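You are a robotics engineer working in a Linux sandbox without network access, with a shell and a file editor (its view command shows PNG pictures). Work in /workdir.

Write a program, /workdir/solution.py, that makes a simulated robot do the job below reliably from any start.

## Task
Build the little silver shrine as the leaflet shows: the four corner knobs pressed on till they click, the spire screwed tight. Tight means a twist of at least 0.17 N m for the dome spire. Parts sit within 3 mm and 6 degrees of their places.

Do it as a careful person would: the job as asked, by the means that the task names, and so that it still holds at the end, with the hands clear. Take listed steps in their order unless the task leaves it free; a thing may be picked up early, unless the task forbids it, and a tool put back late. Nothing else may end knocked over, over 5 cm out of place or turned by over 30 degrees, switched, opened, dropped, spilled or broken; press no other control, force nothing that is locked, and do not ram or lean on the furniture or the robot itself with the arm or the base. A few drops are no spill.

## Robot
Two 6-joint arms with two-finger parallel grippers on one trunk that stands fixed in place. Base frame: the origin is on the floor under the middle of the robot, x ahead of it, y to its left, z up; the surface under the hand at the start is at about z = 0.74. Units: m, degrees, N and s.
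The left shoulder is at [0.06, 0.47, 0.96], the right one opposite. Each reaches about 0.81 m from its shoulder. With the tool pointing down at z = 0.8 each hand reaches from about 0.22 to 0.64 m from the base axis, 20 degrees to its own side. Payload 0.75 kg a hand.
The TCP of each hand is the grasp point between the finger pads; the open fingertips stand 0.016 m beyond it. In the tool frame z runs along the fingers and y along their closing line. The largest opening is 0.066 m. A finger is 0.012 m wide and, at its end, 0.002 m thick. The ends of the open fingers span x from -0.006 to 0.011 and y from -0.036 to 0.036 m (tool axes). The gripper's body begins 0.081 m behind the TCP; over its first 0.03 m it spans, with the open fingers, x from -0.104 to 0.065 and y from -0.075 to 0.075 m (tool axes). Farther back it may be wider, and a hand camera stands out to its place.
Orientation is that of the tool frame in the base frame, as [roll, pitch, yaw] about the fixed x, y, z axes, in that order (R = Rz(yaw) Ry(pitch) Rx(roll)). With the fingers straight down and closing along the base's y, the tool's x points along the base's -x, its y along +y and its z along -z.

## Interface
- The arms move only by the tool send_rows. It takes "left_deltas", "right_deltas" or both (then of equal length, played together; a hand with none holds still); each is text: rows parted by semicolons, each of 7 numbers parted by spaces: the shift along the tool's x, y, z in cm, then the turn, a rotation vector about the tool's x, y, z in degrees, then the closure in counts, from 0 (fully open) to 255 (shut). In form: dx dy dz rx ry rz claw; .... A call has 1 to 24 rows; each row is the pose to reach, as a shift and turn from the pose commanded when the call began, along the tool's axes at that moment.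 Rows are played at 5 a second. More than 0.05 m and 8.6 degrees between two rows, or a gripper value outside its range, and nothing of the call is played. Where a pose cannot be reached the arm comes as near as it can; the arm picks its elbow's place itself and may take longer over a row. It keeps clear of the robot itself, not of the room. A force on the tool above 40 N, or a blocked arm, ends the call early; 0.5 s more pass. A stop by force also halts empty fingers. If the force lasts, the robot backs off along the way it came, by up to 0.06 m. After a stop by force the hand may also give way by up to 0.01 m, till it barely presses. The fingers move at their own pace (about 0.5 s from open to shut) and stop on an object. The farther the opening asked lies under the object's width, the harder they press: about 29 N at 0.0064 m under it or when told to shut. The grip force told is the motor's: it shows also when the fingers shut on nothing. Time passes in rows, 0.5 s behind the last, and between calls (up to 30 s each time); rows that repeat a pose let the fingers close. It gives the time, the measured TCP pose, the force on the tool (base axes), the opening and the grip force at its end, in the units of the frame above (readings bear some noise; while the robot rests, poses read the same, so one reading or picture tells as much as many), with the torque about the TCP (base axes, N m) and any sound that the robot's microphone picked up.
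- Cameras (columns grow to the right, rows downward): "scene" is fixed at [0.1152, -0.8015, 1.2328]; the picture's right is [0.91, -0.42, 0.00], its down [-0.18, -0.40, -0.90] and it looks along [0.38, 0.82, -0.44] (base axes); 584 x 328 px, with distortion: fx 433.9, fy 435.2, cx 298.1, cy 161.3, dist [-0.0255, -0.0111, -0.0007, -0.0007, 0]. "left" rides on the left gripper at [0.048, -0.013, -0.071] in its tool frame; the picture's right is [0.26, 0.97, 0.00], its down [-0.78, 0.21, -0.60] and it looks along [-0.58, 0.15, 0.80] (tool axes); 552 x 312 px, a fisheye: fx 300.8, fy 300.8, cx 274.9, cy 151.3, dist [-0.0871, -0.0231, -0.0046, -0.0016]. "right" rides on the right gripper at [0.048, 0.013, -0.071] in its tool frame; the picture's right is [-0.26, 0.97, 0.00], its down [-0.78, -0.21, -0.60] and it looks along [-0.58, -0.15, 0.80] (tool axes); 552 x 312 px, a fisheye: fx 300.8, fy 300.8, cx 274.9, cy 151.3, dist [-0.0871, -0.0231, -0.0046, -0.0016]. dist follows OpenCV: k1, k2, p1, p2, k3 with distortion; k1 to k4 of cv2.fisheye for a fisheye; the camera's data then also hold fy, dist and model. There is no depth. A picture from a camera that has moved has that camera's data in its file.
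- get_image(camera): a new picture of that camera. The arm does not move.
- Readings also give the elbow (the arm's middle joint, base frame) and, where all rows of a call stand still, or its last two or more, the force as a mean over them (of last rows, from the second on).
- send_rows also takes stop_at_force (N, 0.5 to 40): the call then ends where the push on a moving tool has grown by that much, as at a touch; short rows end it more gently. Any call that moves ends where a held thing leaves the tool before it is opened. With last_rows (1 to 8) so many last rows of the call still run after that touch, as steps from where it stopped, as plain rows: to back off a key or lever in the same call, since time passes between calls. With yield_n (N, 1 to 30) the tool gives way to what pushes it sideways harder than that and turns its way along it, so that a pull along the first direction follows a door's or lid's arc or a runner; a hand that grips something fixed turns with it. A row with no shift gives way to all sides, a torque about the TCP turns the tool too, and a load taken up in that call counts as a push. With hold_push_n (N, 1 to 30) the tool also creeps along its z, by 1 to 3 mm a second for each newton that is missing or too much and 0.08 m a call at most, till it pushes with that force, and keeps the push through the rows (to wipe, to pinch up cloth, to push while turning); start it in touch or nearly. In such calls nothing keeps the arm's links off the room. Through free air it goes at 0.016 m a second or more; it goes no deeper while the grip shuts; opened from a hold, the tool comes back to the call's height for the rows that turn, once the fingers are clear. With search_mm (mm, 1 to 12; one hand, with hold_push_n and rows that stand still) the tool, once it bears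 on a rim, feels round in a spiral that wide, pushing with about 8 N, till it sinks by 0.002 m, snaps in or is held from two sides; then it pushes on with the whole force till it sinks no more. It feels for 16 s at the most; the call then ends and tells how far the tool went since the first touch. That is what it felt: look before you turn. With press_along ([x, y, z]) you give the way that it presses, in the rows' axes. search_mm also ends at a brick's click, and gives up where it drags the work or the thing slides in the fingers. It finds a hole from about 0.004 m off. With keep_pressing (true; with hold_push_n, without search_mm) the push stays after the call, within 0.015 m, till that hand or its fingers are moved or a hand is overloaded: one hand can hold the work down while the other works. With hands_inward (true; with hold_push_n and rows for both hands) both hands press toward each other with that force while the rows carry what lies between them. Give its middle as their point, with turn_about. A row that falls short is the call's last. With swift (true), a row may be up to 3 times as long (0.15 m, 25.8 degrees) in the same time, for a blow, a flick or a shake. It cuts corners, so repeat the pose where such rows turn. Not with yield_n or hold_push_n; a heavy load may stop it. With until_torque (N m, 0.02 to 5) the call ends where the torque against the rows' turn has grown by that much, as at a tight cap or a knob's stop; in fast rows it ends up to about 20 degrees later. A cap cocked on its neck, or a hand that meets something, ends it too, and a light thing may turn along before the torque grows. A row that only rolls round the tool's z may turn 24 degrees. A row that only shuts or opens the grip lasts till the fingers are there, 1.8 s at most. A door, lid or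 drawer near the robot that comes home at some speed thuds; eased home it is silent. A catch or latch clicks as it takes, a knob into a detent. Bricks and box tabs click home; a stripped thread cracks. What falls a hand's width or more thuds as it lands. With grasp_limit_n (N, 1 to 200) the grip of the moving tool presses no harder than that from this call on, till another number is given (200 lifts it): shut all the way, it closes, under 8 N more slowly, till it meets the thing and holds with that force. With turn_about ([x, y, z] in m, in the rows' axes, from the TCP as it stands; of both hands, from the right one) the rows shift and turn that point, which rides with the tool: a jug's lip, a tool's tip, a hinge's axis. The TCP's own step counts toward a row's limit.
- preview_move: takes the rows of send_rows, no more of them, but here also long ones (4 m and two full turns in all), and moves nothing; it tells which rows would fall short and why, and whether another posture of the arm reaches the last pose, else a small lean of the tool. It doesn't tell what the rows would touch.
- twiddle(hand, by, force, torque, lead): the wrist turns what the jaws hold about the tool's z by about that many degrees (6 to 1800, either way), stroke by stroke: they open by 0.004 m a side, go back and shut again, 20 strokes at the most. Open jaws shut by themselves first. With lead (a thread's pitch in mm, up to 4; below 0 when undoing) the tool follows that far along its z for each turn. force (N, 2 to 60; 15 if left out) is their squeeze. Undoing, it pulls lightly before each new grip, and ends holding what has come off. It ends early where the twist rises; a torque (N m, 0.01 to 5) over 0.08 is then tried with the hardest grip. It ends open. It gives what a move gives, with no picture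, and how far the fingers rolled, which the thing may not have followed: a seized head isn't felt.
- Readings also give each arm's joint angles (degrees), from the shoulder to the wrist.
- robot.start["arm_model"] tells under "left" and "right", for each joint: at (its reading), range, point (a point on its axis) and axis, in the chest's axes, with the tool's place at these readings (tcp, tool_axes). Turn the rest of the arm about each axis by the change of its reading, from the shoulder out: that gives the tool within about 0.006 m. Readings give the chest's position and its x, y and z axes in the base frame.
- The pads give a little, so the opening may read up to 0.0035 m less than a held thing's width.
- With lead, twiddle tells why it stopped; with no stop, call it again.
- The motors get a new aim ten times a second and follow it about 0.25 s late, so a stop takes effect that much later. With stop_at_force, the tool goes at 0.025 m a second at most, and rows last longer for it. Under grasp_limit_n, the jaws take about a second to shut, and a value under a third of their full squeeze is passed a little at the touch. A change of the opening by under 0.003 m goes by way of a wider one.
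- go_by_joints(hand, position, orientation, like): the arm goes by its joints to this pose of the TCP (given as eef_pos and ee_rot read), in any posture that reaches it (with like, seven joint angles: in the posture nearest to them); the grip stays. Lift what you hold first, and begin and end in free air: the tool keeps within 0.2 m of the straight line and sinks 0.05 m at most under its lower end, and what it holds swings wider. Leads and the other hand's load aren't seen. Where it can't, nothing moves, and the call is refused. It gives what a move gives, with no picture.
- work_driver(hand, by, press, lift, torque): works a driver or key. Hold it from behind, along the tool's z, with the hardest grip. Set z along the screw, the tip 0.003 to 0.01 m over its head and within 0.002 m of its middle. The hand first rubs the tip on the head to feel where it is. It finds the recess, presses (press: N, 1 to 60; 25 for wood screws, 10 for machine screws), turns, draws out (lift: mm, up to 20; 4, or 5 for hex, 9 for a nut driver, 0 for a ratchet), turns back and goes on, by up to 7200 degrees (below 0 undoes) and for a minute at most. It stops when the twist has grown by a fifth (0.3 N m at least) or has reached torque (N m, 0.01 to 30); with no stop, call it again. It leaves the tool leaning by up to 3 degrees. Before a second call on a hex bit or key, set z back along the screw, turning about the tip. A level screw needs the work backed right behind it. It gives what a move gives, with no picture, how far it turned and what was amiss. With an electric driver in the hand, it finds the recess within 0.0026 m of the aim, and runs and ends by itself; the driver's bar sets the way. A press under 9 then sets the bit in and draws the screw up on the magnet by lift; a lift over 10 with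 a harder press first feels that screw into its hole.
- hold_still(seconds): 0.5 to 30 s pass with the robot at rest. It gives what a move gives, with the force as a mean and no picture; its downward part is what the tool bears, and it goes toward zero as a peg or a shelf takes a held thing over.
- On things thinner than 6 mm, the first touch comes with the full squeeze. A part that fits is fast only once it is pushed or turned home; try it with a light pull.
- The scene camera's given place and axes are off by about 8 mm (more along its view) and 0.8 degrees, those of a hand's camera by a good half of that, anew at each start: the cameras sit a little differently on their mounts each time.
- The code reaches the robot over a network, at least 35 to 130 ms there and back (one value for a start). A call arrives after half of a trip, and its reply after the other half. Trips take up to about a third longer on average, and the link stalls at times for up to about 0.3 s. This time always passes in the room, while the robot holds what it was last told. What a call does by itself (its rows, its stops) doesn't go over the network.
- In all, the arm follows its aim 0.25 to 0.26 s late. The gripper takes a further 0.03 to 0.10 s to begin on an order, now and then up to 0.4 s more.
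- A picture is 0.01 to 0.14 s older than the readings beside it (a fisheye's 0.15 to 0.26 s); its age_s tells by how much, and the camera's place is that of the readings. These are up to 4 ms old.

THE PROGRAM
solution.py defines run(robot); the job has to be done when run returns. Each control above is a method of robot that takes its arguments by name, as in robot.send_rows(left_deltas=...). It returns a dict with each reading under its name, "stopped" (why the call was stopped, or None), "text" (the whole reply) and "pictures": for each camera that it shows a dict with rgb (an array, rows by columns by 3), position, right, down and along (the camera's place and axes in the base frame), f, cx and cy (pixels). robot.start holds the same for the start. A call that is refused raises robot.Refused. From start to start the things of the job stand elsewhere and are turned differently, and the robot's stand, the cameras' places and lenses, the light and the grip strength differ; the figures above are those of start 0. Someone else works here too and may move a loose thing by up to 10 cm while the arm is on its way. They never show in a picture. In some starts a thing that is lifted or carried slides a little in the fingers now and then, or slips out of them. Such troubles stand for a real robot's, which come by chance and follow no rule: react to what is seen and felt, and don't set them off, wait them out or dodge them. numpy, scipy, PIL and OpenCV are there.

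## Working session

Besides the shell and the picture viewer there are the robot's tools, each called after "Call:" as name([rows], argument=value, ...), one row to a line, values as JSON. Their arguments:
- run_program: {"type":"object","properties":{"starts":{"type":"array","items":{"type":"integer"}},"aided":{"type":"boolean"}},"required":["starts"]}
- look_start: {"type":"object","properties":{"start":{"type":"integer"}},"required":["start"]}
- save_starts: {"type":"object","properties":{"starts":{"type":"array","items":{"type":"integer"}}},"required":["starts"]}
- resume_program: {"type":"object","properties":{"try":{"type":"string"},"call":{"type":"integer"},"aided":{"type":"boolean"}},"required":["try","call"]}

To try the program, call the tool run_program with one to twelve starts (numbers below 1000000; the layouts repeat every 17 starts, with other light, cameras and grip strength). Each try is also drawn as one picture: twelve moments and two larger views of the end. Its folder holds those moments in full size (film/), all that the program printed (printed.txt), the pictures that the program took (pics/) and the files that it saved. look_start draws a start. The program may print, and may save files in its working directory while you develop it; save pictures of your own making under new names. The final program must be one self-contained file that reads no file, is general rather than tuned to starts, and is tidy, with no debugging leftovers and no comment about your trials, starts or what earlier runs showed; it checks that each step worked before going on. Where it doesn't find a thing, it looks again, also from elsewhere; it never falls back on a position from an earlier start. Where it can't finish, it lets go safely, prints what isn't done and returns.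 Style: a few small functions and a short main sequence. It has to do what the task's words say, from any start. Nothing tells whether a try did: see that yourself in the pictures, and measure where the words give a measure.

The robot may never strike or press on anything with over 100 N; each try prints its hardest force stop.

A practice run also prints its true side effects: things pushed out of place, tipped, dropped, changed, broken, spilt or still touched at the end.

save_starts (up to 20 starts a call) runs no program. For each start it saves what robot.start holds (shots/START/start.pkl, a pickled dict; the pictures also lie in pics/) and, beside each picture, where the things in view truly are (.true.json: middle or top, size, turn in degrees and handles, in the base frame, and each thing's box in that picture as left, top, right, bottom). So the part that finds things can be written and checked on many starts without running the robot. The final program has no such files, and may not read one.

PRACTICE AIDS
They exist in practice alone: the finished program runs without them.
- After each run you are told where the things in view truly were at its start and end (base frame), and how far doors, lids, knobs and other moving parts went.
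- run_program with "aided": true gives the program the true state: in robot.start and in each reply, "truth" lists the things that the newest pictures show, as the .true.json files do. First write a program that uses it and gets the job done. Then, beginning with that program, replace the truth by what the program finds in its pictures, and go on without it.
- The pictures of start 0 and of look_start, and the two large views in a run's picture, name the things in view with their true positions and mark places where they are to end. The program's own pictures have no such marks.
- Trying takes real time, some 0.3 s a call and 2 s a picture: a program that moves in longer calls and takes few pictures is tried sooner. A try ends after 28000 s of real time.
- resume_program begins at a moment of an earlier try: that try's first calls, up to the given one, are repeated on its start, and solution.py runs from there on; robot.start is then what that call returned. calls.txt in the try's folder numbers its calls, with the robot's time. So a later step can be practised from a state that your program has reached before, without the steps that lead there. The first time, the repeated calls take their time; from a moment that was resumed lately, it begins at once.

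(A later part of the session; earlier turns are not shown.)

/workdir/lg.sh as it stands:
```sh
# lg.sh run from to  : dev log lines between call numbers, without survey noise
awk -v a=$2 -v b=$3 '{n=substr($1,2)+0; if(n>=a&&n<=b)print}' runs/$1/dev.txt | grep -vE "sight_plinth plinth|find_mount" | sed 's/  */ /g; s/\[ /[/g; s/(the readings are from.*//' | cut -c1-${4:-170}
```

```bash
cd /workdir; bash lg.sh 013_start10 0 9999 150 | sed 's/\[0\. \|\[-0\. /[0 /; s/ -\?0\. / 0 /g; s/ -\?0\. / 0 /g'; grep -E "side railing" runs/011_start10/dev.txt | grep -E "seated|sink|lean" | head; grep -B12 "seated \[0.35" runs/011_start10/dev.txt | head -40 | cut -c1-150
```

```text
[409] joints j1
[410] [0 0.5 0 0 0 0 ] dq [-0.01 -0.01 0.01 0.02 -0.09 -0.02] lag [-0.04 0.69 0.44 0.08 -0.21 0.21] dt 0.8
[411] [0 0.5 0 0 0 0 ] dq [-0.02 0.03 -0.02 0 -0.01 -0.02] lag [-0.06 0.22 0.42 0.08 -0.22 0.19] dt 0.8
[412] [0 0.5 0 0 0 0 ] dq [-0.02 0.26 0.05 0.01 -0.09 -0.21] lag [-0.08 -0.02 0.47 0.09 -0.31 -0.02] dt 0.7
[413] [0 0.5 0 0 0 0 ] dq [0.04 0.57 -0.02 -0.07 0.06 -0.03] lag [-0.04 0.05 0.45 0.03 -0.25 -0.05] dt 0.8
[414] [0 0.5 0 0 0 0 ] dq [-0.05 0.49 -0.11 0.07 0.06 -0.13] lag [-0.09 0.03 0.34 0.09 -0.19 -0.19] dt 0.8
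[415] [0 0.5 0 0 0 0 ] dq [0.01 0.52 0.12 -0.03 -0.14 0.03] lag [-0.08 0.05 0.46 0.06 -0.33 -0.16] dt 0.7
[416] [0 0.5 0 0 0 0 ] dq [0. 0.42 0 -0.01 0 0.02] lag [-0.08 -0.03 0.46 0.06 -0.33 -0.13] dt 0.8
[417] [0 -0.7 0 0 0 0 ] dq [-0.01 0.14 -0.11 0.02 0.29 0 ] lag [-0.09 0.81 0.35 0.07 -0.05 -0.13] dt 0.8
[418] [0 -0.7 0 0 0 0 ] dq [0.04 -0.08 0.08 -0.06 -0.12 0.03] lag [-0.05 1.42 0.43 0.01 -0.17 -0.1 ] dt 0.7
[419] [0 -0.7 0 0 0 0 ] dq [0.04 -0.15 -0.04 -0.05 0.06 0.13] lag [-0.01 1.98 0.39 -0.04 -0.11 0.04] dt 0.8
[420] [0 -0.7 0 0 0 0 ] dq [-0.08 -0.64 0.01 0.04 0.03 -0.11] lag [-0.1 2.04 0.4 0.01 -0.08 -0.07] dt 0.8
[421] [0 -0.7 0 0 0 0 ] dq [0.04 -0.63 -0.08 -0.03 0.07 0.02] lag [-0.05 2.11 0.32 -0.03 0 -0.06] dt 0.7
[421] joints j4
[422] [0 0 0 0 0.3 0 ] dq [0.02 -0.21 0.06 -0.04 -0.07 0.02] lag [-0.03 1.9 0.39 -0.07 -0.37 -0.04] dt 0.8
[423] [0 0 0 0 0.3 0 ] dq [-0.03 -0.07 -0.02 0.04 0.31 -0.02] lag [-0.06 1.83 0.36 -0.03 -0.36 -0.06] dt 0.7
[424] [0 0 0 0 0.3 0 ] dq [0.01 0 -0.03 -0.02 0.13 0.02] lag [-0.04 1.83 0.33 -0.05 -0.54 -0.04] dt 0.8
[425] [0 0 0 0 0.3 0 ] dq [0.02 -0.06 0.03 0.02 0.76 0.05] lag [-0.03 1.77 0.36 -0.03 -0.08 0.01] dt 0.8
[426] [0 0 0 0 -0.3 0 ] dq [-0.02 -0.01 -0.03 0.09 0.06 -0.02] lag [-0.05 1.77 0.33 0.06 0.28 -0.02] dt 0.8
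[427] [0 0 0 0 -0.3 0 ] dq [0. 0 0.01 -0.02 -0.32 -0.01] lag [-0.04 1.76 0.34 0.04 0.27 -0.03] dt 0.7
[428] [0 0 0 0 -0.3 0 ] dq [0.07 0.02 -0.06 -0.14 -0.11 0.17] lag [0.03 1.78 0.28 -0.1 0.46 0.14] dt 0.8
[429] [0 0 0 0 -0.3 0 ] dq [0. -0.1 0.12 0 -0.76 0.07] lag [0.03 1.68 0.4 -0.1 0 0.22] dt 0.7
[429] rows j1
[430] [0 0.5 0 0 0 0 ] dq [-0.02 0.01 0 0.02 -0.1 -0.03] lag [0.01 1.19 0.4 -0.08 -0.1 0.19] dt 0.8
[431] [0 0.5 0 0 0 0 ] dq [0. 0 0 0 0 0.] lag [0.01 0.69 0.4 -0.08 -0.1 0.19] dt 0.8
[432] [0 0.5 0 0 0 0 ] dq [-0.02 0 0.01 0 -0.02 -0.02] lag [-0.01 0.19 0.42 -0.08 -0.12 0.17] dt 0.7
[433] [0 0.5 0 0 0 0 ] dq [-0.01 0.38 -0.04 0.12 0 0 ] lag [-0.02 0.07 0.38 0.04 -0.12 0.16] dt 0.8
[434] [0 0.5 0 0 0 0 ] dq [-0.02 0.46 0.01 -0.05 0.04 -0.09] lag [-0.04 0.03 0.39 -0.01 -0.08 0.07] dt 0.7
[435] [0 0.5 0 0 0 0 ] dq [-0.01 0.51 -0.06 0.09 -0.01 0 ] lag [-0.05 0.04 0.33 0.08 -0.09 0.07] dt 0.8
[436] [0 0.5 0 0 0 0 ] dq [-0.03 0.38 0.06 -0.01 -0.04 -0.01] lag [-0.08 -0.08 0.4 0.07 -0.13 0.06] dt 0.8
[437] [0 -0.7 0 0 0 0 ] dq [-0.02 0.01 0.01 0 -0.02 -0.02] lag [-0.1 0.63 0.41 0.06 -0.15 0.04] dt 0.7
[438] [0 -0.7 0 0 0 0 ] dq [0.06 -0.01 -0.01 -0.09 -0.01 0.06] lag [-0.04 1.32 0.4 -0.02 -0.15 0.1 ] dt 0.8
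[439] [0 -0.7 0 0 0 0 ] dq [-0.02 0.01 -0.03 0.11 0.05 0.07] lag [-0.06 2.03 0.37 0.09 -0.11 0.18] dt 0.7
[440] [0 -0.7 0 0 0 0 ] dq [0. -0.65 0.01 -0.04 0.01 -0.02] lag [-0.06 2.08 0.38 0.05 -0.1 0.15] dt 0.8
[441] [0 -0.7 0 0 0 0 ] dq [-0.04 -0.68 -0.01 0.05 0.08 -0.07] lag [-0.1 2.11 0.37 0.09 -0.02 0.09] dt 0.7
[441] rows j4
[442] [0 0 0 0 0.3 0 ] dq [0.06 -0.16 -0.05 -0.04 -0.01 0.05] lag [-0.04 1.95 0.32 0.06 -0.33 0.14] dt 0.8
[443] [0 0 0 0 0.3 0 ] dq [-0. -0.03 -0.01 0.05 0.26 0 ] lag [-0.05 1.92 0.3 0.1 -0.37 0.14] dt 0.7
[444] [0 0 0 0 0.3 0 ] dq [-0. -0.06 0.04 0 0.02 0 ] lag [-0.05 1.86 0.34 0.1 -0.65 0.14] dt 0.8
[445] [0 0 0 0 0.3 0 ] dq [-0.04 -0.05 0.01 0.01 0.76 0 ] lag [-0.09 1.81 0.35 0.11 -0.18 0.13] dt 0.7
[446] [0 0 0 0 -0.3 0 ] dq [0.03 -0.02 -0.01 -0.09 0.01 0.03] lag [-0.06 1.79 0.34 0.02 0.12 0.17] dt 0.8
[447] [0 0 0 0 -0.3 0 ] dq [0.04 0.02 -0.05 -0.06 -0.1 0.04] lag [-0.02 1.81 0.3 -0.04 0.33 0.2 ] dt 0.8
[448] [0 0 0 0 -0.3 0 ] dq [-0.07 -0.08 0.1 0.09 -0.73 0 ] lag [-0.08 1.73 0.4 0.04 -0.1 0.2 ] dt 0.7
[449] [0 0 0 0 -0.3 0 ] dq [0. 0.02 -0.05 0 0.03 0 ] lag [-0.08 1.76 0.35 0.04 0.23 0.2 ] dt 0.8
[449] rows4 j1
[450] [0 0.5 0 0 0 0 ] dq [-0.01 -0.06 0.03 -0.05 -0.19 -0.01] lag [-0.09 1.2 0.38 -0.01 0.03 0.19] dt 1.3
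[451] [0 0.5 0 0 0 0 ] dq [0. 0.03 -0.03 0 0.01 0 ] lag [-0.09 0.73 0.35 -0.01 0.04 0.19] dt 1.4
[452] [0 0.5 0 0 0 0 ] dq [-0.02 -0.02 0.04 0.02 -0.11 -0.03] lag [-0.11 0.21 0.38 0.02 -0.07 0.16] dt 1.4
[453] [0 0.5 0 0 0 0 ] dq [0.08 0.44 -0.01 -0.06 -0.02 -0.3 ] lag [-0.04 0.14 0.38 -0.04 -0.09 -0.14] dt 1.3
[454] [0 0.5 0 0 0 0 ] dq [-0.01 0.53 -0.06 0.06 0.06 0.01] lag [-0.05 0.17 0.31 0.02 -0.02 -0.13] dt 1.4
[455] [0 0.5 0 0 0 0 ] dq [0.04 0.55 -0.07 -0.02 0.03 0.06] lag [-0.01 0.22 0.24 0 0 -0.07] dt 1.3
[456] [0 0.5 0 0 0 0 ] dq [0.01 0.5 0.14 -0.03 -0.13 0.03] lag [-0. 0.22 0.38 -0.03 -0.12 -0.04] dt 1.4
[457] [0 -0.7 0 0 0 0 ] dq [0.01 0.03 -0.07 0 0.03 0.01] lag [0.01 0.96 0.31 -0.03 -0.09 -0.03] dt 1.4
[458] [0 -0.7 0 0 0 0 ] dq [0.01 -0.02 -0.01 0 0.03 0.01] lag [0.02 1.63 0.3 -0.03 -0.06 -0.02] dt 1.3
[459] [0 -0.7 0 0 0 0 ] dq [-0.03 -0.23 -0.07 -0.03 0.08 0.06] lag [-0.01 2.11 0.23 -0.06 0.02 0.05] dt 1.4
[460] [0 -0.7 0 0 0 0 ] dq [0.02 -0.75 0.12 -0.01 -0.1 -0.02] lag [0.01 2.05 0.36 -0.07 -0.07 0.03] dt 1.3
[461] [0 -0.7 0 0 0 0 ] dq [0.02 -0.61 -0.07 -0.02 0.04 0.1 ] lag [0.03 2.15 0.29 -0.09 -0.03 0.13] dt 1.4
[461] rows4 j4
[462] [0 0 0 0 0.3 0 ] dq [-0.02 -0.28 0.03 0.07 -0.04 -0.04] lag [0.01 1.86 0.32 -0.02 -0.37 0.09] dt 1.4
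[463] [0 0 0 0 0.3 0 ] dq [0.01 -0.09 0.02 0 0.07 0.01] lag [0.02 1.78 0.34 -0.02 -0.6 0.1 ] dt 1.3
[464] [0 0 0 0 0.3 0 ] dq [-0. 0 -0.06 -0.03 0.89 -0.07] lag [0.02 1.78 0.28 -0.05 -0.01 0.04] dt 1.4
[465] [0 0 0 0 0.3 0 ] dq [-0.01 -0.1 0.08 0.02 -0.08 -0.02] lag [0. 1.68 0.35 -0.02 -0.39 0.02] dt 1.3
[466] [0 0 0 0 -0.3 0 ] dq [0. -0.01 -0.03 0 0.04 0 ] lag [0. 1.67 0.33 -0.02 -0.06 0.02] dt 1.4
[467] [0 0 0 0 -0.3 0 ] dq [-0. -0.04 0.01 0.07 -0.16 0.08] lag [0. 1.63 0.34 0.04 0.08 0.1 ] dt 1.4
[468] [0 0 0 0 -0.3 0 ] dq [0.03 0.03 -0.07 -0.09 -0.4 0.02] lag [0.03 1.66 0.27 -0.04 -0.02 0.12] dt 1.4
[469] [0 0 0 0 -0.3 0 ] dq [0.01 0.01 -0.03 0.03 -0.08 0 ] lag [0.04 1.67 0.24 -0.02 0.2 0.12] dt 1.3
[469] joints j3
[470] [0 0 0 0.15 0 0 ] dq [-0.01 -0.07 0.06 0.02 -0.09 -0.02] lag [0.03 1.61 0.3 -0.14 0.11 0.1 ] dt 0.8
[471] [0 0 0 0.15 0 0 ] dq [0.01 0.01 -0.03 0 0.02 0.01] lag [0.04 1.62 0.27 -0.29 0.13 0.11] dt 0.8
[472] [0 0 0 0.15 0 0 ] dq [0. 0 0 0 0 0.] lag [0.04 1.62 0.27 -0.44 0.13 0.11] dt 0.7
[473] [0 0 0 0.15 0 0 ] dq [-0.07 -0.09 0.05 0.54 -0.03 -0.02] lag [-0.04 1.53 0.32 -0.05 0.1 0.1 ] dt 0.8
[474] [0 0 0 0.15 0 0 ] dq [0. 0 -0.01 0 0.02 0 ] lag [-0.04 1.53 0.3 -0.2 0.12 0.1 ] dt 0.7
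[475] [0 0 0 0.15 0 0 ] dq [0.02 0 -0.01 0 0.02 0.02] lag [-0.02 1.52 0.29 -0.35 0.14 0.12] dt 0.8
[476] [0 0 0 -0.15 0 0 ] dq [0. 0.02 -0.05 0 0.03 0 ] lag [-0.02 1.54 0.24 -0.2 0.17 0.12] dt 0.7
[477] [0 0 0 -0.15 0 0 ] dq [-0.01 -0.07 0.06 0.01 -0.09 -0.11] lag [-0.02 1.48 0.3 -0.04 0.08 0.01] dt 0.8
[478] [0 0 0 -0.15 0 0 ] dq [0.03 0 -0.04 0 0.04 0.03] lag [0.01 1.48 0.26 0.11 0.12 0.04] dt 0.8
[479] [0 0 0 -0.15 0 0 ] dq [-0.01 0.01 -0.02 0 0 -0.01] lag [0. 1.49 0.24 0.26 0.12 0.03] dt 0.7
[480] [0 0 0 -0.15 0 0 ] dq [-0.09 0 -0.02 0 0.02 0.01] lag [-0.09 1.49 0.22 0.41 0.14 0.04] dt 0.8
[481] [0 0 0 -0.15 0 0 ] dq [-0. -0.09 0.11 -0.34 -0.31 0.01] lag [-0.09 1.4 0.34 0.23 -0.17 0.05] dt 0.7
[481] joints j0
[482] [0.1 0 0 0 0 0 ] dq [0 -0.02 0.05 0 -0.03 0 ] lag [-0.19 1.37 0.38 0.23 -0.2 0.05] dt 0.8
[483] [0.1 0 0 0 0 0 ] dq [0.1 0 0 -0.02 0 -0.1 ] lag [-0.2 1.37 0.39 0.21 -0.2 -0.05] dt 0.7
[484] [0.1 0 0 0 0 0 ] dq [-0.01 0.01 -0.02 0 0 -0.01] lag [-0.31 1.39 0.37 0.21 -0.19 -0.06] dt 0.8
[485] [0.1 0 0 0 0 0 ] dq [0.09 0 0 0 0 -0.01] lag [-0.31 1.39 0.37 0.21 -0.19 -0.07] dt 0.7
[486] [0.1 0 0 0 0 0 ] dq [0.06 0 0.02 0.01 -0.02 0.06] lag [-0.35 1.39 0.38 0.22 -0.21 -0.01] dt 0.8
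[487] [0.1 0 0 0 0 0 ] dq [0.08 -0.01 0.02 0 0 -0.02] lag [-0.37 1.37 0.4 0.22 -0.22 -0.03] dt 0.7
[488] [-0.1 0 0 0 0 0 ] dq [0.01 -0.02 0 0 0.01 0.01] lag [-0.26 1.36 0.41 0.22 -0.2 -0.02] dt 0.8
[489] [-0.1 0 0 0 0 0 ] dq [0 0 0 0 0 0.] lag [-0.16 1.36 0.41 0.22 -0.2 -0.02] dt 0.7
[490] [-0.1 0 0 0 0 0 ] dq [-0.01 -0.01 0.02 0 0 -0.01] lag [-0.07 1.34 0.42 0.22 -0.21 -0.03] dt 0.8
[491] [-0.1 0 0 0 0 0 ] dq [0 0 0 0 0 0.] lag [0.03 1.34 0.42 0.22 -0.21 -0.03] dt 0.8
[492] [-0.1 0 0 0 0 0 ] dq [-0.07 -0.01 0.02 -0.02 0 -0.16] lag [0.06 1.33 0.44 0.19 -0.21 -0.19] dt 0.7
[493] [-0.1 0 0 0 0 0 ] dq [-0.01 -0.05 0.01 -0.18 0.08 0.31] lag [0.16 1.29 0.45 0.02 -0.13 0.12] dt 0.8
[493] joints j2
[494] [0 0 0.25 0 0 0 ] dq [-0.02 -0.02 0 0.01 0.01 0.08] lag [0.14 1.27 0.2 0.03 -0.11 0.2 ] dt 0.7
[495] [0 0 0.25 0 0 0 ] dq [-0.01 -0.01 0.02 0 0 -0.01] lag [0.13 1.26 -0.03 0.03 -0.12 0.19] dt 0.8
[496] [0 0 0.25 0 0 0 ] dq [-0.12 -0.01 0.24 0.03 -0.02 -0.11] lag [0.01 1.25 -0.04 0.05 -0.14 0.07] dt 0.8
[497] [0 0 0.25 0 0 0 ] dq [-0.02 0.01 0.36 0.02 -0.05 -0.01] lag [-0.02 1.26 0.07 0.07 -0.19 0.06] dt 0.7
[498] [0 0 0.25 0 0 0 ] dq [-0.01 0 0.29 0.02 0.03 0 ] lag [-0.03 1.26 0.11 0.09 -0.16 0.06] dt 0.8
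[499] [0 0 0.25 0 0 0 ] dq [0.01 -0.02 0.13 -0.02 -0.02 0.02] lag [-0.02 1.24 -0.01 0.07 -0.18 0.07] dt 0.7
[500] [0 0 -0.25 0 0 0 ] dq [0.01 0.01 0 -0.02 0.09 0.02] lag [-0.01 1.25 0.23 0.04 -0.09 0.09] dt 0.8
[501] [0 0 -0.25 0 0 0 ] dq [-0. -0.03 0.02 0 0.01 0 ] lag [-0.01 1.22 0.5 0.04 -0.08 0.09] dt 0.7
[502] [0 0 -0.25 0 0 0 ] dq [-0.01 0 -0.05 0 0.04 -0.01] lag [-0.02 1.23 0.71 0.04 -0.04 0.08] dt 0.8
[503] [0 0 -0.25 0 0 0 ] dq [0.02 0 -0.38 -0.04 0.16 0.01] lag [0. 1.23 0.58 0 0.12 0.09] dt 0.7
[504] [0 0 -0.25 0 0 0 ] dq [-0.06 -0.01 -0.1 0.14 -0.06 -0.08] lag [-0.06 1.21 0.73 0.14 0.07 0.01] dt 0.8
[505] [0 0 -0.25 0 0 0 ] dq [0.02 -0.03 -0.34 0.01 -0.04 0.01] lag [-0.04 1.18 0.65 0.14 0.02 0.02] dt 0.7
[505] rows tiny
[506] [0 0 0 0 0 0.] dq [0.05 0.04 -0.15 -0.09 0.09 0.06] lag [0.01 1.22 0.49 0.05 0.11 0.07] dt 0.9
[507] [0 0 0 0 0 0.] dq [-0.04 -0.05 0.04 0.02 -0.08 -0.05] lag [-0.03 1.17 0.53 0.07 0.03 0.03] dt 0.7
[508] [0 0 0 0 0 0.] dq [0. 0.02 -0.06 0 0.04 0 ] lag [-0.03 1.18 0.47 0.07 0.07 0.03] dt 0.8
[509] [0 0 0 0 0 0.] dq [0. 0.02 -0.06 0 0.04 0 ] lag [-0.03 1.2 0.41 0.07 0.11 0.03] dt 0.8
[510] [0 0 0 0 0 0.] dq [0.01 -0.05 -0.02 0.03 -0.03 0 ] lag [-0.03 1.14 0.39 0.1 0.09 0.03] dt 0.7
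[511] [0 0.02 0 0 0 0 ] dq [0.01 0.01 -0.02 0 0 0.01] lag [-0.02 1.14 0.37 0.1 0.09 0.04] dt 0.8
[512] [0 0.02 0 0 0 0 ] dq [-0.01 0.01 -0.03 0 0.02 -0.01] lag [-0.03 1.12 0.34 0.1 0.12 0.03] dt 0.7
[513] [0 0.02 0 0 0 0 ] dq [0. 0 -0.01 0 0.02 0 ] lag [-0.03 1.1 0.33 0.1 0.13 0.03] dt 0.8
[514] [0 0.02 0 0 0 0 ] dq [0. 0 0 0 0 0.] lag [-0.03 1.08 0.33 0.1 0.13 0.03] dt 0.7
[515] [0 0.02 0 0 0 0 ] dq [-0.01 -0.01 0.02 0 0 -0.01] lag [-0.04 1.05 0.34 0.1 0.13 0.02] dt 0.8
[515] == regrip roof
[517] see_base roof 0.68 0.47 [-1.26 0.35 2.15 0.22 -0.11 -0.63]
[523] shut 51.3 [0.3 -0.08 -0.45 -0.61 0.33 0.05] [0.6 -1.1 7. ]
[525] sway 1 [0.1 0.09 0 ] [-0.1 0.13 0.27 0 0.01 0 ] [-2.9 -1.4 5.1]
[526] sway 2 [0.1 0.09 0 ] [-0.2 0.13 0.27 0 0.01 0 ] [-1.6 -2.3 5.6]
[527] sway 3 [0.1 0.09 0 ] [-0.3 0.13 0.27 0 0.01 0 ] [0 -0.8 5.4]
[528] sway 4 [0.1 0.19 0 ] [-0.39 0.14 0.25 0 0.02 -0.09] [-2.2 -2.9 4.6]
[529] sway 5 [0 0.29 0 ] [-0.47 0.14 0.25 0 0.02 -0.07] [-0.7 -3. 5.2]
[530] sway 6 [-0.1 0.39 0 ] [-0.55 0.14 0.25 0 0.02 -0.05] [0.8 -1.8 6.6]
[531] sway 7 [-0.19 0.7 0.3 ] [-0.58 0.09 0.26 -0.06 -0.03 -0.06] [-0.2 -3.7 6.3]
[532] sway 8 [-0.48 1.1 0.4 ] [-0.62 0.1 0.23 -0.06 0 -0.09] [-0.3 -4.3 6.7]
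[533] sway 9 [-0.96 1.6 0.3 ] [-0.61 0.11 0.23 -0.06 -0.02 0.01] [1.1 -3.1 7.2]
[534] sway 10 [-1.06 1.7 0.3 ] [-0.7 0.11 0.23 -0.06 -0.02 -0.07] [2.1 -3.1 6.5]
[535] sway 11 [-1.16 1.9 0.4 ] [-0.77 0.11 0.2 -0.06 0.01 -0.04] [1.3 -2.9 6.2]
[536] # go_by_joints None ['heard: pop']
[536] sway 12 [-1.54 2.61 0.5 ] [-0.76 0.14 0.14 -0.06 0.04 -0.03] [1.8 -2. 9.8]
[536] END t=794
[106] == side railing right onto plinth from [541. -39. 752.] to [ 348. -235.  777.] cost 11.7 skew 0 lean 24/24 t=214 cpu 1
[133]     check_seated side railing 0.54 0.74 [ 0.35 -0.71  0.25  0.17  0.15 -0.21]
[133] == side railing right onto plinth from [ 529. -390.  752.] to [ 328. -138.  776.] cost 4.3 skew 0 lean 0/0 t=257 cpu 0
[163]     check_seated side railing 0.45 0.74 [ 0.23  0.68  0.8   0.27  0.07 -0.73]
```

```bash
cd /workdir; bash lg.sh 011_start10 106 163 150 | head -60; for s in 0 1 2 6 8 9 10 13; do echo "== $s"; grep -E " seated " runs/011_start$s/dev.txt | sed 's/.*TRUE \(\[[^]]*\] y[^ ]* t[0-9]*\) TRUE.*/\1/; s/\[[^,]*,[^,]*, //; s/\] y[^ ]*//' | tr '\n' ' '; echo; done
```

```text
[106] see_base plinth 0.86 0.38 [-0.27 0.46 -0.27 0.08 -0.45 -0.17]
[106] check_seated arched panel 0.63 0.62 [-0.15 0.36 -0.15 -0.42 0.79 0.15]
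[106] seated [0.299, -0.193, 0.82] TRUE [0.301, -0.192, 0.82] y-78.0 t0 TRUE [0.349, -0.182, 0.771] y102.0 t0
[106] == side railing right onto plinth from [541. -39. 752.] to [348. -235. 777.] cost 11.7 skew 0 lean 24/24 t=214 cpu 1
[109] fit_from side railing 0.68 0.75 [-1.57 -1.79 0.53 0.11 0.12 -0.53]
[109] loose [0.539, -0.041, 0.775] TRUE [0.54, -0.035, 0.775] y-90.0 t0
[115] shut 2.5 [0.53 1.91 -1.03 0.22 -0.36 -0.31] [0.8 -0.2 6.8]
[117] see_held side railing 0.67 0.42 [-0.12 0.16 -0.43 -0.44 -0.29 -0.3 ]
[117] see_held side railing 0.77 0.43 [-0.46 0.57 -1.19 -0.82 -1.21 -0.63]
[117] held at [1.5 0.12 11.19] open 2.5
[119] see_held side railing 0.44 0.42 [-0.68 -0.03 -0.07 0.09 -0.52 0.1 ]
[119] see_held side railing 0.49 0.43 [-1.55 -0.08 -0.29 0.07 -2.35 0.11]
[119] held at [1.07 0.14 11.18] open 2.5
[119] see_base plinth 0.73 0.43 [0.01 -0.86 0.08 0.19 -0.3 0.2 ]
[121] see_held side railing 0.40 0.42 [-0.1 -0.12 -0.16 -0.05 -0.17 0.02]
[121] see_held side railing 0.43 0.42 [-0.5 -0.04 -0.8 -0.32 -1.16 0.16]
[121] held at [1.05 -0.01 11.04] open 2.5
[121] see_base plinth 0.68 0.39 [-0.03 -0.1 -0.11 0.16 0.06 0.07]
[121] start [0.29 0.89 22.71] [0.08 -0.3 0.16] [2.5 1.5 -1.2]
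[125] line_up [2.92 2.32 21.82] [0.52 -0.91 -0.04] [3. 2.5 0. ]
[126] dip [-0.13 -0.64 11.52] [-0.45 0.4 0.04] [-3.5 -2.7 6.7]
[127] stir [0.25 -0.15 7.21] [-0.59 0.26 0.14] [-2.8 -1.9 1. ]
[128] slide [0.42 -0.43 0.92] [-0.75 0.22 0.05] [2.7 0.5 12.2]
[129] lean [0.42 -0.43 0.92] [-0.75 0.22 0.05] [-1.5 -1.3 13.1]
[129] sink True
[133] see_base plinth 0.67 0.42 [-0.27 -0.04 -0.4 0.01 0.04 -0.22]
[133] check_seated side railing 0.54 0.74 [0.35 -0.71 0.25 0.17 0.15 -0.21]
[133] seated [0.348, -0.236, 0.799] TRUE [0.35, -0.233, 0.799] y12.0 t0 TRUE [0.348, -0.182, 0.771] y102.0 t0
[133] == side railing right onto plinth from [529. -390. 752.] to [328. -138. 776.] cost 4.3 skew 0 lean 0/0 t=257 cpu 0
[135] fit_from side railing 0.87 0.64 [-1.2 0.21 -0.2 -0.01 0.01 0.16]
[135] loose [0.528, -0.39, 0.774] TRUE [0.53, -0.385, 0.775] y-90.0 t0
[144] shut 2.6 [-1.41 -0.97 -0.14 -0.1 0.39 0.2 ] [-2.6 -0.1 4.5]
[146] see_held side railing 0.88 0.36 [0.22 -0.25 -0.29 -0.08 0.35 0.15]
[146] see_held side railing 0.91 0.35 [0.58 -0.23 -0.82 -0.16 0.91 0.44]
[146] held at [1.81 -0.29 13.15] open 2.3
[148] see_held side railing 0.28 0.36 [0.22 0.2 0.34 0.09 -0.26 0.13]
[148] see_held side railing 0.23 0.35 [-0.49 -0.1 0.77 0.41 -1.35 0.28]
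[148] held at [1.81 -0.29 13.15] open 2.3
[148] see_base plinth 0.78 0.41 [0.26 0.02 -0.22 0.15 0.07 0.06]
[150] see_held side railing 0.30 0.36 [0.27 0.25 0.38 0.08 -0.31 0.19]
[150] see_held side railing 0.30 0.36 [-0.46 0.07 0.68 0.16 -1.53 0.42]
[150] held at [1.81 -0.29 13.15] open 2.3
[150] see_base plinth 0.72 0.39 [-0.08 0.24 0.09 0.03 -0. 0.01]
[150] start [-0.13 1. 21.54] [0.19 -0.06 0.01] [-1.5 -2.6 -2. ]
[155] line_up [2.31 3.18 22.28] [0.55 -0.68 0.33] [2.1 2.8 0.1]
[156] dip [-0.84 -0.77 11.35] [-0.72 0.36 0.41] [-1.4 -5. 5.7]
[157] stir [-0.32 -0.74 6.88] [-0.98 0.19 0.42] [1.7 2.4 1.2]
[158] slide [0.18 -0.31 -0.15] [-0.97 0.2 0.35] [0.9 -0.8 11.4]
[159] lean [0.24 -0.34 -0.26] [-0.87 0.23 0.36] [-1. -1.6 13.7]
[159] sink True
[163] see_base plinth 0.68 0.44 [-0.04 -0.41 -0.36 0.17 -0.07 0.09]
[163] check_seated side railing 0.45 0.74 [0.23 0.68 0.8 0.27 0.07 -0.73]
[163] seated [0.328, -0.138, 0.799] TRUE [0.329, -0.135, 0.799] y-168.0 t0 TRUE [0.348, -0.183, 0.771] y102.0 t0
[163] == pillar right onto plinth from [324. -292. 752.] to [365. -133. 776.] cost 0.8 skew 0 lean 0/0 t=300 cpu 5
== 0
0.786 t0 0.82 t0 0.799 t0 
== 1
0.786 t0 0.82 t0 0.799 t0 0.799 t0 0.834 t0 0.834 t0 0.834 t0 0.834 t0 0.911 t0 0.895 t0 0.895 t0 0.894 t0 0.895 t0 0.915 t0 0.963 t0 
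== 2
0.786 t0 0.82 t0 0.799 t0 0.799 t0 0.834 t0 0.834 t0 0.834 t0 0.837 t12 0.911 t0 0.759 t104 0.761 t85 0.895 t0 0.895 t0 
== 6
0.786 t0 0.82 t0 
== 8
0.786 t0 0.82 t0 0.799 t0 0.799 t0 0.834 t0 0.834 t0 0.834 t0 0.834 t0 0.911 t0 0.895 t0 0.895 t0 0.895 t0 0.895 t0 0.909 t30 0.963 t0 
== 9
0.786 t0 0.82 t0 0.799 t0 0.799 t0 0.834 t0 0.834 t0 0.834 t0 0.834 t0 0.911 t0 0.895 t0 0.895 t0 0.895 t0 0.895 t0 0.915 t0 0.963 t0 
== 10
0.786 t0 0.82 t0 0.799 t0 0.799 t0 0.834 t0 0.834 t0 0.834 t0 0.834 t0 0.911 t0 0.895 t0 0.895 t0 0.895 t0 0.895 t0 0.915 t0 0.963 t0 
== 13
0.786 t0 0.82 t0 0.799 t0 0.799 t0 0.834 t0 0.834 t0 0.834 t0 0.834 t0 0.911 t0 0.895 t0 0.895 t0 0.895 t0 0.895 t0 0.915 t0 0.963 t0 
```

```bash
cd /workdir; export OMP_NUM_THREADS=1; cat > track.py <<'E'
# track.py run : prints when things truly moved (aided runs), with the step in progress
import sys,pickle,numpy as np,re
for run in sys.argv[1:]:
    L=pickle.load(open(f'/workdir/runs/{run}/log.pkl','rb'));known={};label='';print('==',run);last={}
    for l in L:
        if l['call']=='tag' and l['name']=='checkpoint':label=l['label']
        T=l.get('reply',{}).get('truth',[]) if l['call'] in('get_image','start') else []
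        for t in T:
            k=t['name'];c=np.array(t['centre']);K=known.setdefault(k,[])
            same=[u for u in T if u['name']==k]
            d=[np.linalg.norm(c-x[0]) for x in K]
            if d and min(d)<0.0026 and abs(K[int(np.argmin(d))][1]-t['tilt'])<3:K[int(np.argmin(d))][2]=l['n'];continue
            if d and min(d)<0.02:
                i=int(np.argmin(d));old=K[i];K[i]=[c,t['tilt'],l['n']]
                if k.split()[-1]!=label.split()[-1] or old[2]<last.get('n',0):print(f'  [{old[2]}..{l["n"]}] during {label}: {k} {old[0]} -> {((c-old[0])*1000).round()} tilt {t["tilt"]}')
            else:
                K.append([c,t['tilt'],l['n']])
                if l['n']>60 and k.split()[-1]!=(label.split() or [''])[-1]:print(f'  [..{l["n"]}] during {label}: {k} NEW {c} tilt {t["tilt"]}')
        if l['call']=='tag' and l['name']=='checkpoint':last=l
E
python3 track.py 011_start10 011_start13 011_start2 | cut -c1-140 | head -120; python3 - <<'E'
import pickle
L=pickle.load(open('/workdir/runs/011_start10/log.pkl','rb'))
print([l for l in L if l['call']=='get_image'][-1]['reply']['truth'][:3])
E
```

```text
== 011_start10
[{'name': 'shrine plinth', 'centre': [0.349, -0.182, 0.771], 'size': [0.14, 0.138, 0.038], 'yaw': 102.0, 'tilt': 0, 'foot_top_z': [0.752, 0.79]}, {'name': 'lotus seat', 'centre': [0.343, -0.183, 0.786], 'size': [0.042, 0.042, 0.02], 'yaw': 151.0, 'tilt': 0, 'foot_top_z': [0.776, 0.796]}, {'name': 'arched panel', 'centre': [0.301, -0.192, 0.82], 'size': [0.058, 0.004, 0.087], 'yaw': -78.0, 'tilt': 0, 'foot_top_z': [0.777, 0.864]}]Traceback (most recent call last):
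  File "/workdir/track.py", line 17, in <module>
    K.append([c,t['tilt'],l['n']])
                ~^^^^^^^^
KeyError: 'tilt'
```

```bash
cd /workdir; export OMP_NUM_THREADS=1; sed -i "s/if l\['call'\] in('get_image','start') else \[\]/if l['call'] in('get_image','start') else [];T=[t for t in T if 'tilt' in t]/" track.py; python3 track.py 011_start10 011_start13 011_start2 011_start1 011_start8| cut -c1-140 | head -150
```

```text
== 011_start10
  [523..609] during screw: shrine roof [ 0.34  -0.185  0.911] -> [0. 3. 0.] tilt 0
  [523..609] during screw: dome spire [ 0.34  -0.184  0.963] -> [ 0.  2. -4.] tilt 0
  [637..647] during screw: corner knob [ 0.293 -0.146  0.895] -> [ 3. -1.  1.] tilt 1
  [..659] during screw: folded blue t-shirt NEW [ 0.645 -0.636  0.769] tilt 0
  [704..718] during screw: corner knob [ 0.296 -0.147  0.896] -> [-2.  2.  0.] tilt 0
  [718..730] during screw: shrine roof [ 0.34  -0.182  0.911] -> [ 0. -3.  0.] tilt 0
  [718..730] during screw: dome spire [ 0.34  -0.182  0.959] -> [ 0. -3.  0.] tilt 0
== 011_start13
  [327..390] during roof: shrine roof [0.302 0.013 0.815] -> [ 1. -3. -7.] tilt 0
  [491..585] during corner knob: corner knob [ 0.379 -0.121  0.913] -> [-2.  6. 17.] tilt 1
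  [509..611] during corner knob: corner knob [ 0.311 -0.448  0.793] -> [-1.  1. -4.] tilt 1
  [683..705] during dome: fluted dome [0.312 0.024 0.801] -> [ 1. -1. -7.] tilt 0
== 011_start2
  [327..336] during roof: shrine pillar [ 0.415 -0.189  0.837] -> [-7. -9. -3.] tilt 0
  [349..429] during roof: shrine roof [ 0.444 -0.15   0.931] -> [ 1.  1. 14.] tilt 1
== 011_start1
  [378..440] during roof: shrine roof [0.302 0.015 0.816] -> [ -2.   0. -11.] tilt 1
  [..556] during corner knob: shrine leaflet NEW [ 0.755 -0.222  0.873] tilt 0
  [653..670] during spire: dome spire [ 0.316 -0.093  0.806] -> [-3. -1. -4.] tilt 0
== 011_start8
  [290..351] during roof: shrine roof [ 0.432 -0.422  0.815] -> [-1.  0. -7.] tilt 0
  [..566] during spire: fluted dome NEW [ 0.61  -0.124  0.759] tilt 0
  [..574] during spire: shrine leaflet NEW [ 0.743 -0.101  0.873] tilt 0
  [..576] during spire: green work board NEW [ 0.415 -0.15   0.753] tilt 0
  [576..595] during spire: dome spire [0.355 0.002 0.807] -> [-1.  0. -6.] tilt 0
  [..629] during screw: folded blue t-shirt NEW [ 0.645 -0.636  0.769] tilt 0
```

```bash
cd /workdir; bash lg.sh 011_start2 292 321 150 | grep -v "fit_from" | tail -32; echo ...; bash lg.sh 011_start2 441 508 150 | grep -vE "fit_from" | cut -c1-140 | head -110
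```

```text
[293] shut 13.6 [-0.36 0.5 -2.05 -0.31 0.82 0.15] [-2.6 -1.2 3.5]
[295] see_held pillar 0.68 0.48 [-0.33 0.36 -2.21 -0.42 -0.06 0.03]
[295] see_held pillar 0.68 0.48 [-0.3 0.38 -2.35 -0.41 -0.11 0.16]
[295] held at [2.9 -0.19 6.66] open 13.6
[297] see_held pillar 0.60 0.48 [0.13 -0.34 -0.15 0.19 -0.02 -0.01]
[297] see_held pillar 0.59 0.48 [0.14 -0.37 -0.2 0.21 -0.04 -0.05]
[297] held at [3.05 -0.28 6.51] open 13.6
[297] see_base plinth 0.85 0.48 [-0.38 0.91 0.41 -0.15 0.02 0.13]
[299] see_held pillar 0.61 0.48 [-0.06 0.08 -0.02 -0.03 -0.05 0.01]
[299] see_held pillar 0.62 0.48 [-0.07 0.09 -0.02 -0.04 -0.05 0.04]
[299] held at [3.05 -0.24 6.49] open 13.6
[299] see_base plinth 0.83 0.47 [-0.08 -0.21 0.07 -0.13 -0.22 -0.01]
[299] start [0.36 -1.11 21.22] [0.24 0.1 -0.06] [-0.9 0.2 -0.7]
[301] line_up [2.54 2.13 22.24] [0.89 -0.23 -0.15] [-4.4 -3.9 -2.2]
[302] dip [2.8 2.25 10.65] [0.52 0.25 -0.16] [-5.5 -4.6 4.1]
[303] slide [9.61 8.12 9.99] [1.64 -1.19 -0.16] [4.1 4.6 18.6]
[304] stir [10.62 9.34 9.57] [1.79 -1.47 -0.06] [-0.5 -0.6 7.9]
[305] stir [12.23 10.86 8.65] [1.95 -1.88 0.14] [0.9 0.5 7.5]
[306] stir [15.14 13.69 7.61] [2.33 -2.5 0.23] [2.4 2.7 7. ]
[307] stir [14.44 13.83 1.5 ] [1.97 -2.31 0.22] [0.3 0.7 0.1]
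[308] lean [13.64 13.21 -0.59] [1.75 -2.11 0.23] [-4.4 -2.7 5.7]
[308] sink True
[312] see_base plinth 0.74 0.41 [0.29 -0.17 -0.21 -0.25 0.19 0.04]
[312] check_seated pillar 0.32 0.89 [0.52 1.04 -0.05 -0.56 1.14 -0.04]
[312] seated [0.409, -0.198, 0.834] TRUE [0.415, -0.189, 0.837] y-90.0 t12 TRUE [0.436, -0.15, 0.771] y-90.0 t0
[312] == roof right onto plinth from [489. 21. 752.] to [445. -151. 876.] cost 4.3 skew 0 lean 24/24 t=558 cpu 4
[314] see_base plinth 0.63 0.04 [-0.9 -0.03 -0.03 -0.12 0. 0.27]
[316] loose [0.488, 0.019, 0.787] TRUE [0.487, 0.021, 0.787] y-31.0 t0
[321] shut 51.3 [0.37 1.96 -1.56 0.31 -0.02 -0.59] [-2. -5.1 5.6]
...
[449] shut 14.3 [-2.4 -0.26 -2.31 -0.3 0.65 0.19] [-8. -3.3 2. ]
[451] see_held corner knob 0.95 0.51 [-1.38 -0.08 -1.33 -0.04 0.51 -0.01]
[451] see_held corner knob 0.95 0.51 [-1.34 -0.07 -1.43 -0.14 0.47 -0.02]
[451] held at [0.23 -0.09 7.44] open 14.3
[454] see_held corner knob 0.07 0.50 [0.41 -0.07 0.26 -0.01 -0.08 0. ]
[454] see_held corner knob 0.25 0.52 [-2.03 0.92 2.92 0.18 -3.84 0.14]
[454] held at [0.23 -0.09 7.44] open 13.6
[454] see_base roof 0.74 0.32 [3.16 1.41 3.24 0.15 -0.37 -1.15]
[456] see_held corner knob 0.20 0.48 [-0.42 0.12 -0.2 -0.02 -0.25 -0. ]
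[456] see_held corner knob 0.38 0.52 [-2.26 1.08 2.78 0.19 -4.86 0.22]
[456] held at [-1.23 1.03 10.48] open 13.6
[456] see_base roof 0.56 0.20 [0.09 -1.93 0.12 0.03 -0.03 -0.02]
[456] start [1.84 -1.4 12.65] [-4.13 2.42 -0.21] [6.8 5.6 1.4]
[458] line_up [0.34 0.61 13.25] [-3.64 2.69 0.15] [-0.6 0.2 -1.2]
[459] dip [0.56 1.34 5.93] [-3.77 3.09 0.15] [-6.4 -5.3 -0.7]
[460] slide [1.98 2.95 1.41] [-3.2 2.46 0.16] [-2.4 -2.9 7.4]
[461] lean [1.88 2.95 1.31] [-3.2 2.46 0.26] [-1.3 -2.4 9.3]
[461] sink True
[462] lean [0.42 1.37 -6.98] [-3.91 3.05 0.32] [1.6 2.3 15.1]
[463] lean [-1.15 0.02 -7.06] [-4.35 3.49 0.58] [3.5 3.1 21.8]
[464] lean [-1.98 -0.35 -7.15] [-4.53 3.58 0.58] [-1.3 -1.5 28.5]
[466] # send_rows None ['heard: thud']
[468] see_base roof 0.66 0.51 [-1.97 0.94 -2.01 0.3 0.27 -0.73]
[468] check_seated corner knob 0.00 1.00 [0. 0. 0. 0. 0. 0.]
[468] seated [0.485, -0.106, 0.896] TRUE [0.504, -0.06, 0.759] y-35.0 t104 TRUE [0.436, -0.15, 0.771] y-90.0 t0
[468] == corner knob right onto roof from [334. -198. 752.] to [411. -104. 883.] cost 7.7 skew 0 lean 16/16 t=870 cpu 5
[472] loose [0.333, -0.198, 0.766] TRUE [0.334, -0.199, 0.765] y-122.0 t0
[482] shut 14.6 [-0.08 -0.05 -1.41 -0.11 0.18 0.51] [-2. -3.6 0.8]
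[484] see_held corner knob 0.81 0.52 [0.26 -0.06 -0.71 -0.15 0.99 -0.07]
[484] see_held corner knob 0.85 0.51 [0.66 0.1 -1.58 -0.66 0.49 -0.35]
[484] held at [2.18 -0.09 8.48] open 14.6
[487] see_held corner knob 0.48 0.52 [-0.02 0.09 0.15 0.01 -0.36 0. ]
[487] see_held corner knob 0.62 0.54 [-2.3 -0.32 -0.64 0.25 -12.47 0.21]
[487] held at [1.9 -0.35 8.63] open 14.6
[487] see_base roof 0.44 0.37 [-0.35 2.99 0.4 -0.03 0.07 -1.4 ]
[489] see_held corner knob 0.63 0.54 [-0.11 -0.08 -0.02 0.05 -0.52 0.06]
[489] see_held corner knob 0.47 0.52 [1.46 0.91 0.85 -0.05 4.89 -0.07]
[489] held at [1.87 -0.42 8.65] open 14.6
[489] see_base roof 0.42 0.14 [-1.32 -0.43 0.89 0.07 0.01 0.49]
[489] start [2.24 0.88 15.49] [-0.16 -0.44 -0.48] [6.6 5. 0.9]
[497] line_up [1.76 0.79 17.79] [-0.03 -0.56 0.02] [-2.5 -1.6 -1.1]
[498] dip [1.54 0.08 6.74] [-0.65 0.33 -0.02] [-4.5 -3.9 4.6]
[499] slide [0.83 3.15 3.41] [0.42 0.41 -0.39] [4.1 2.3 12.1]
[500] lean [-0.18 3.25 1.71] [0.43 0.41 -0.29] [5.9 5. 13.5]
[500] sink True
[501] lean [-0.81 2.42 -3.41] [0.03 0.38 -0.15] [-1.5 1.2 16.4]
[502] lean [-1.53 4.16 -3.63] [0.15 0.13 -0.09] [6.3 6.5 27.2]
[503] lean [-2.41 5.42 -4.05] [0.01 0.11 -0.15] [3.3 3.5 32.8]
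[505] # send_rows None ['heard: thud']
[507] see_base roof 0.77 0.38 [-0.62 -1.65 -2.36 0.34 0.03 1.75]
[507] check_seated corner knob 0.00 1.00 [0. 0. 0. -0. -0. 0.]
[507] seated [0.408, -0.104, 0.895] TRUE [0.399, -0.068, 0.761] y13.0 t85 TRUE [0.436, -0.15, 0.771] y-90.0 t0
[507] == corner knob right onto roof from [638. -303. 740.] to [482. -198. 881.] cost 8.8 skew 0 lean 8/8 t=940 cpu 3
```

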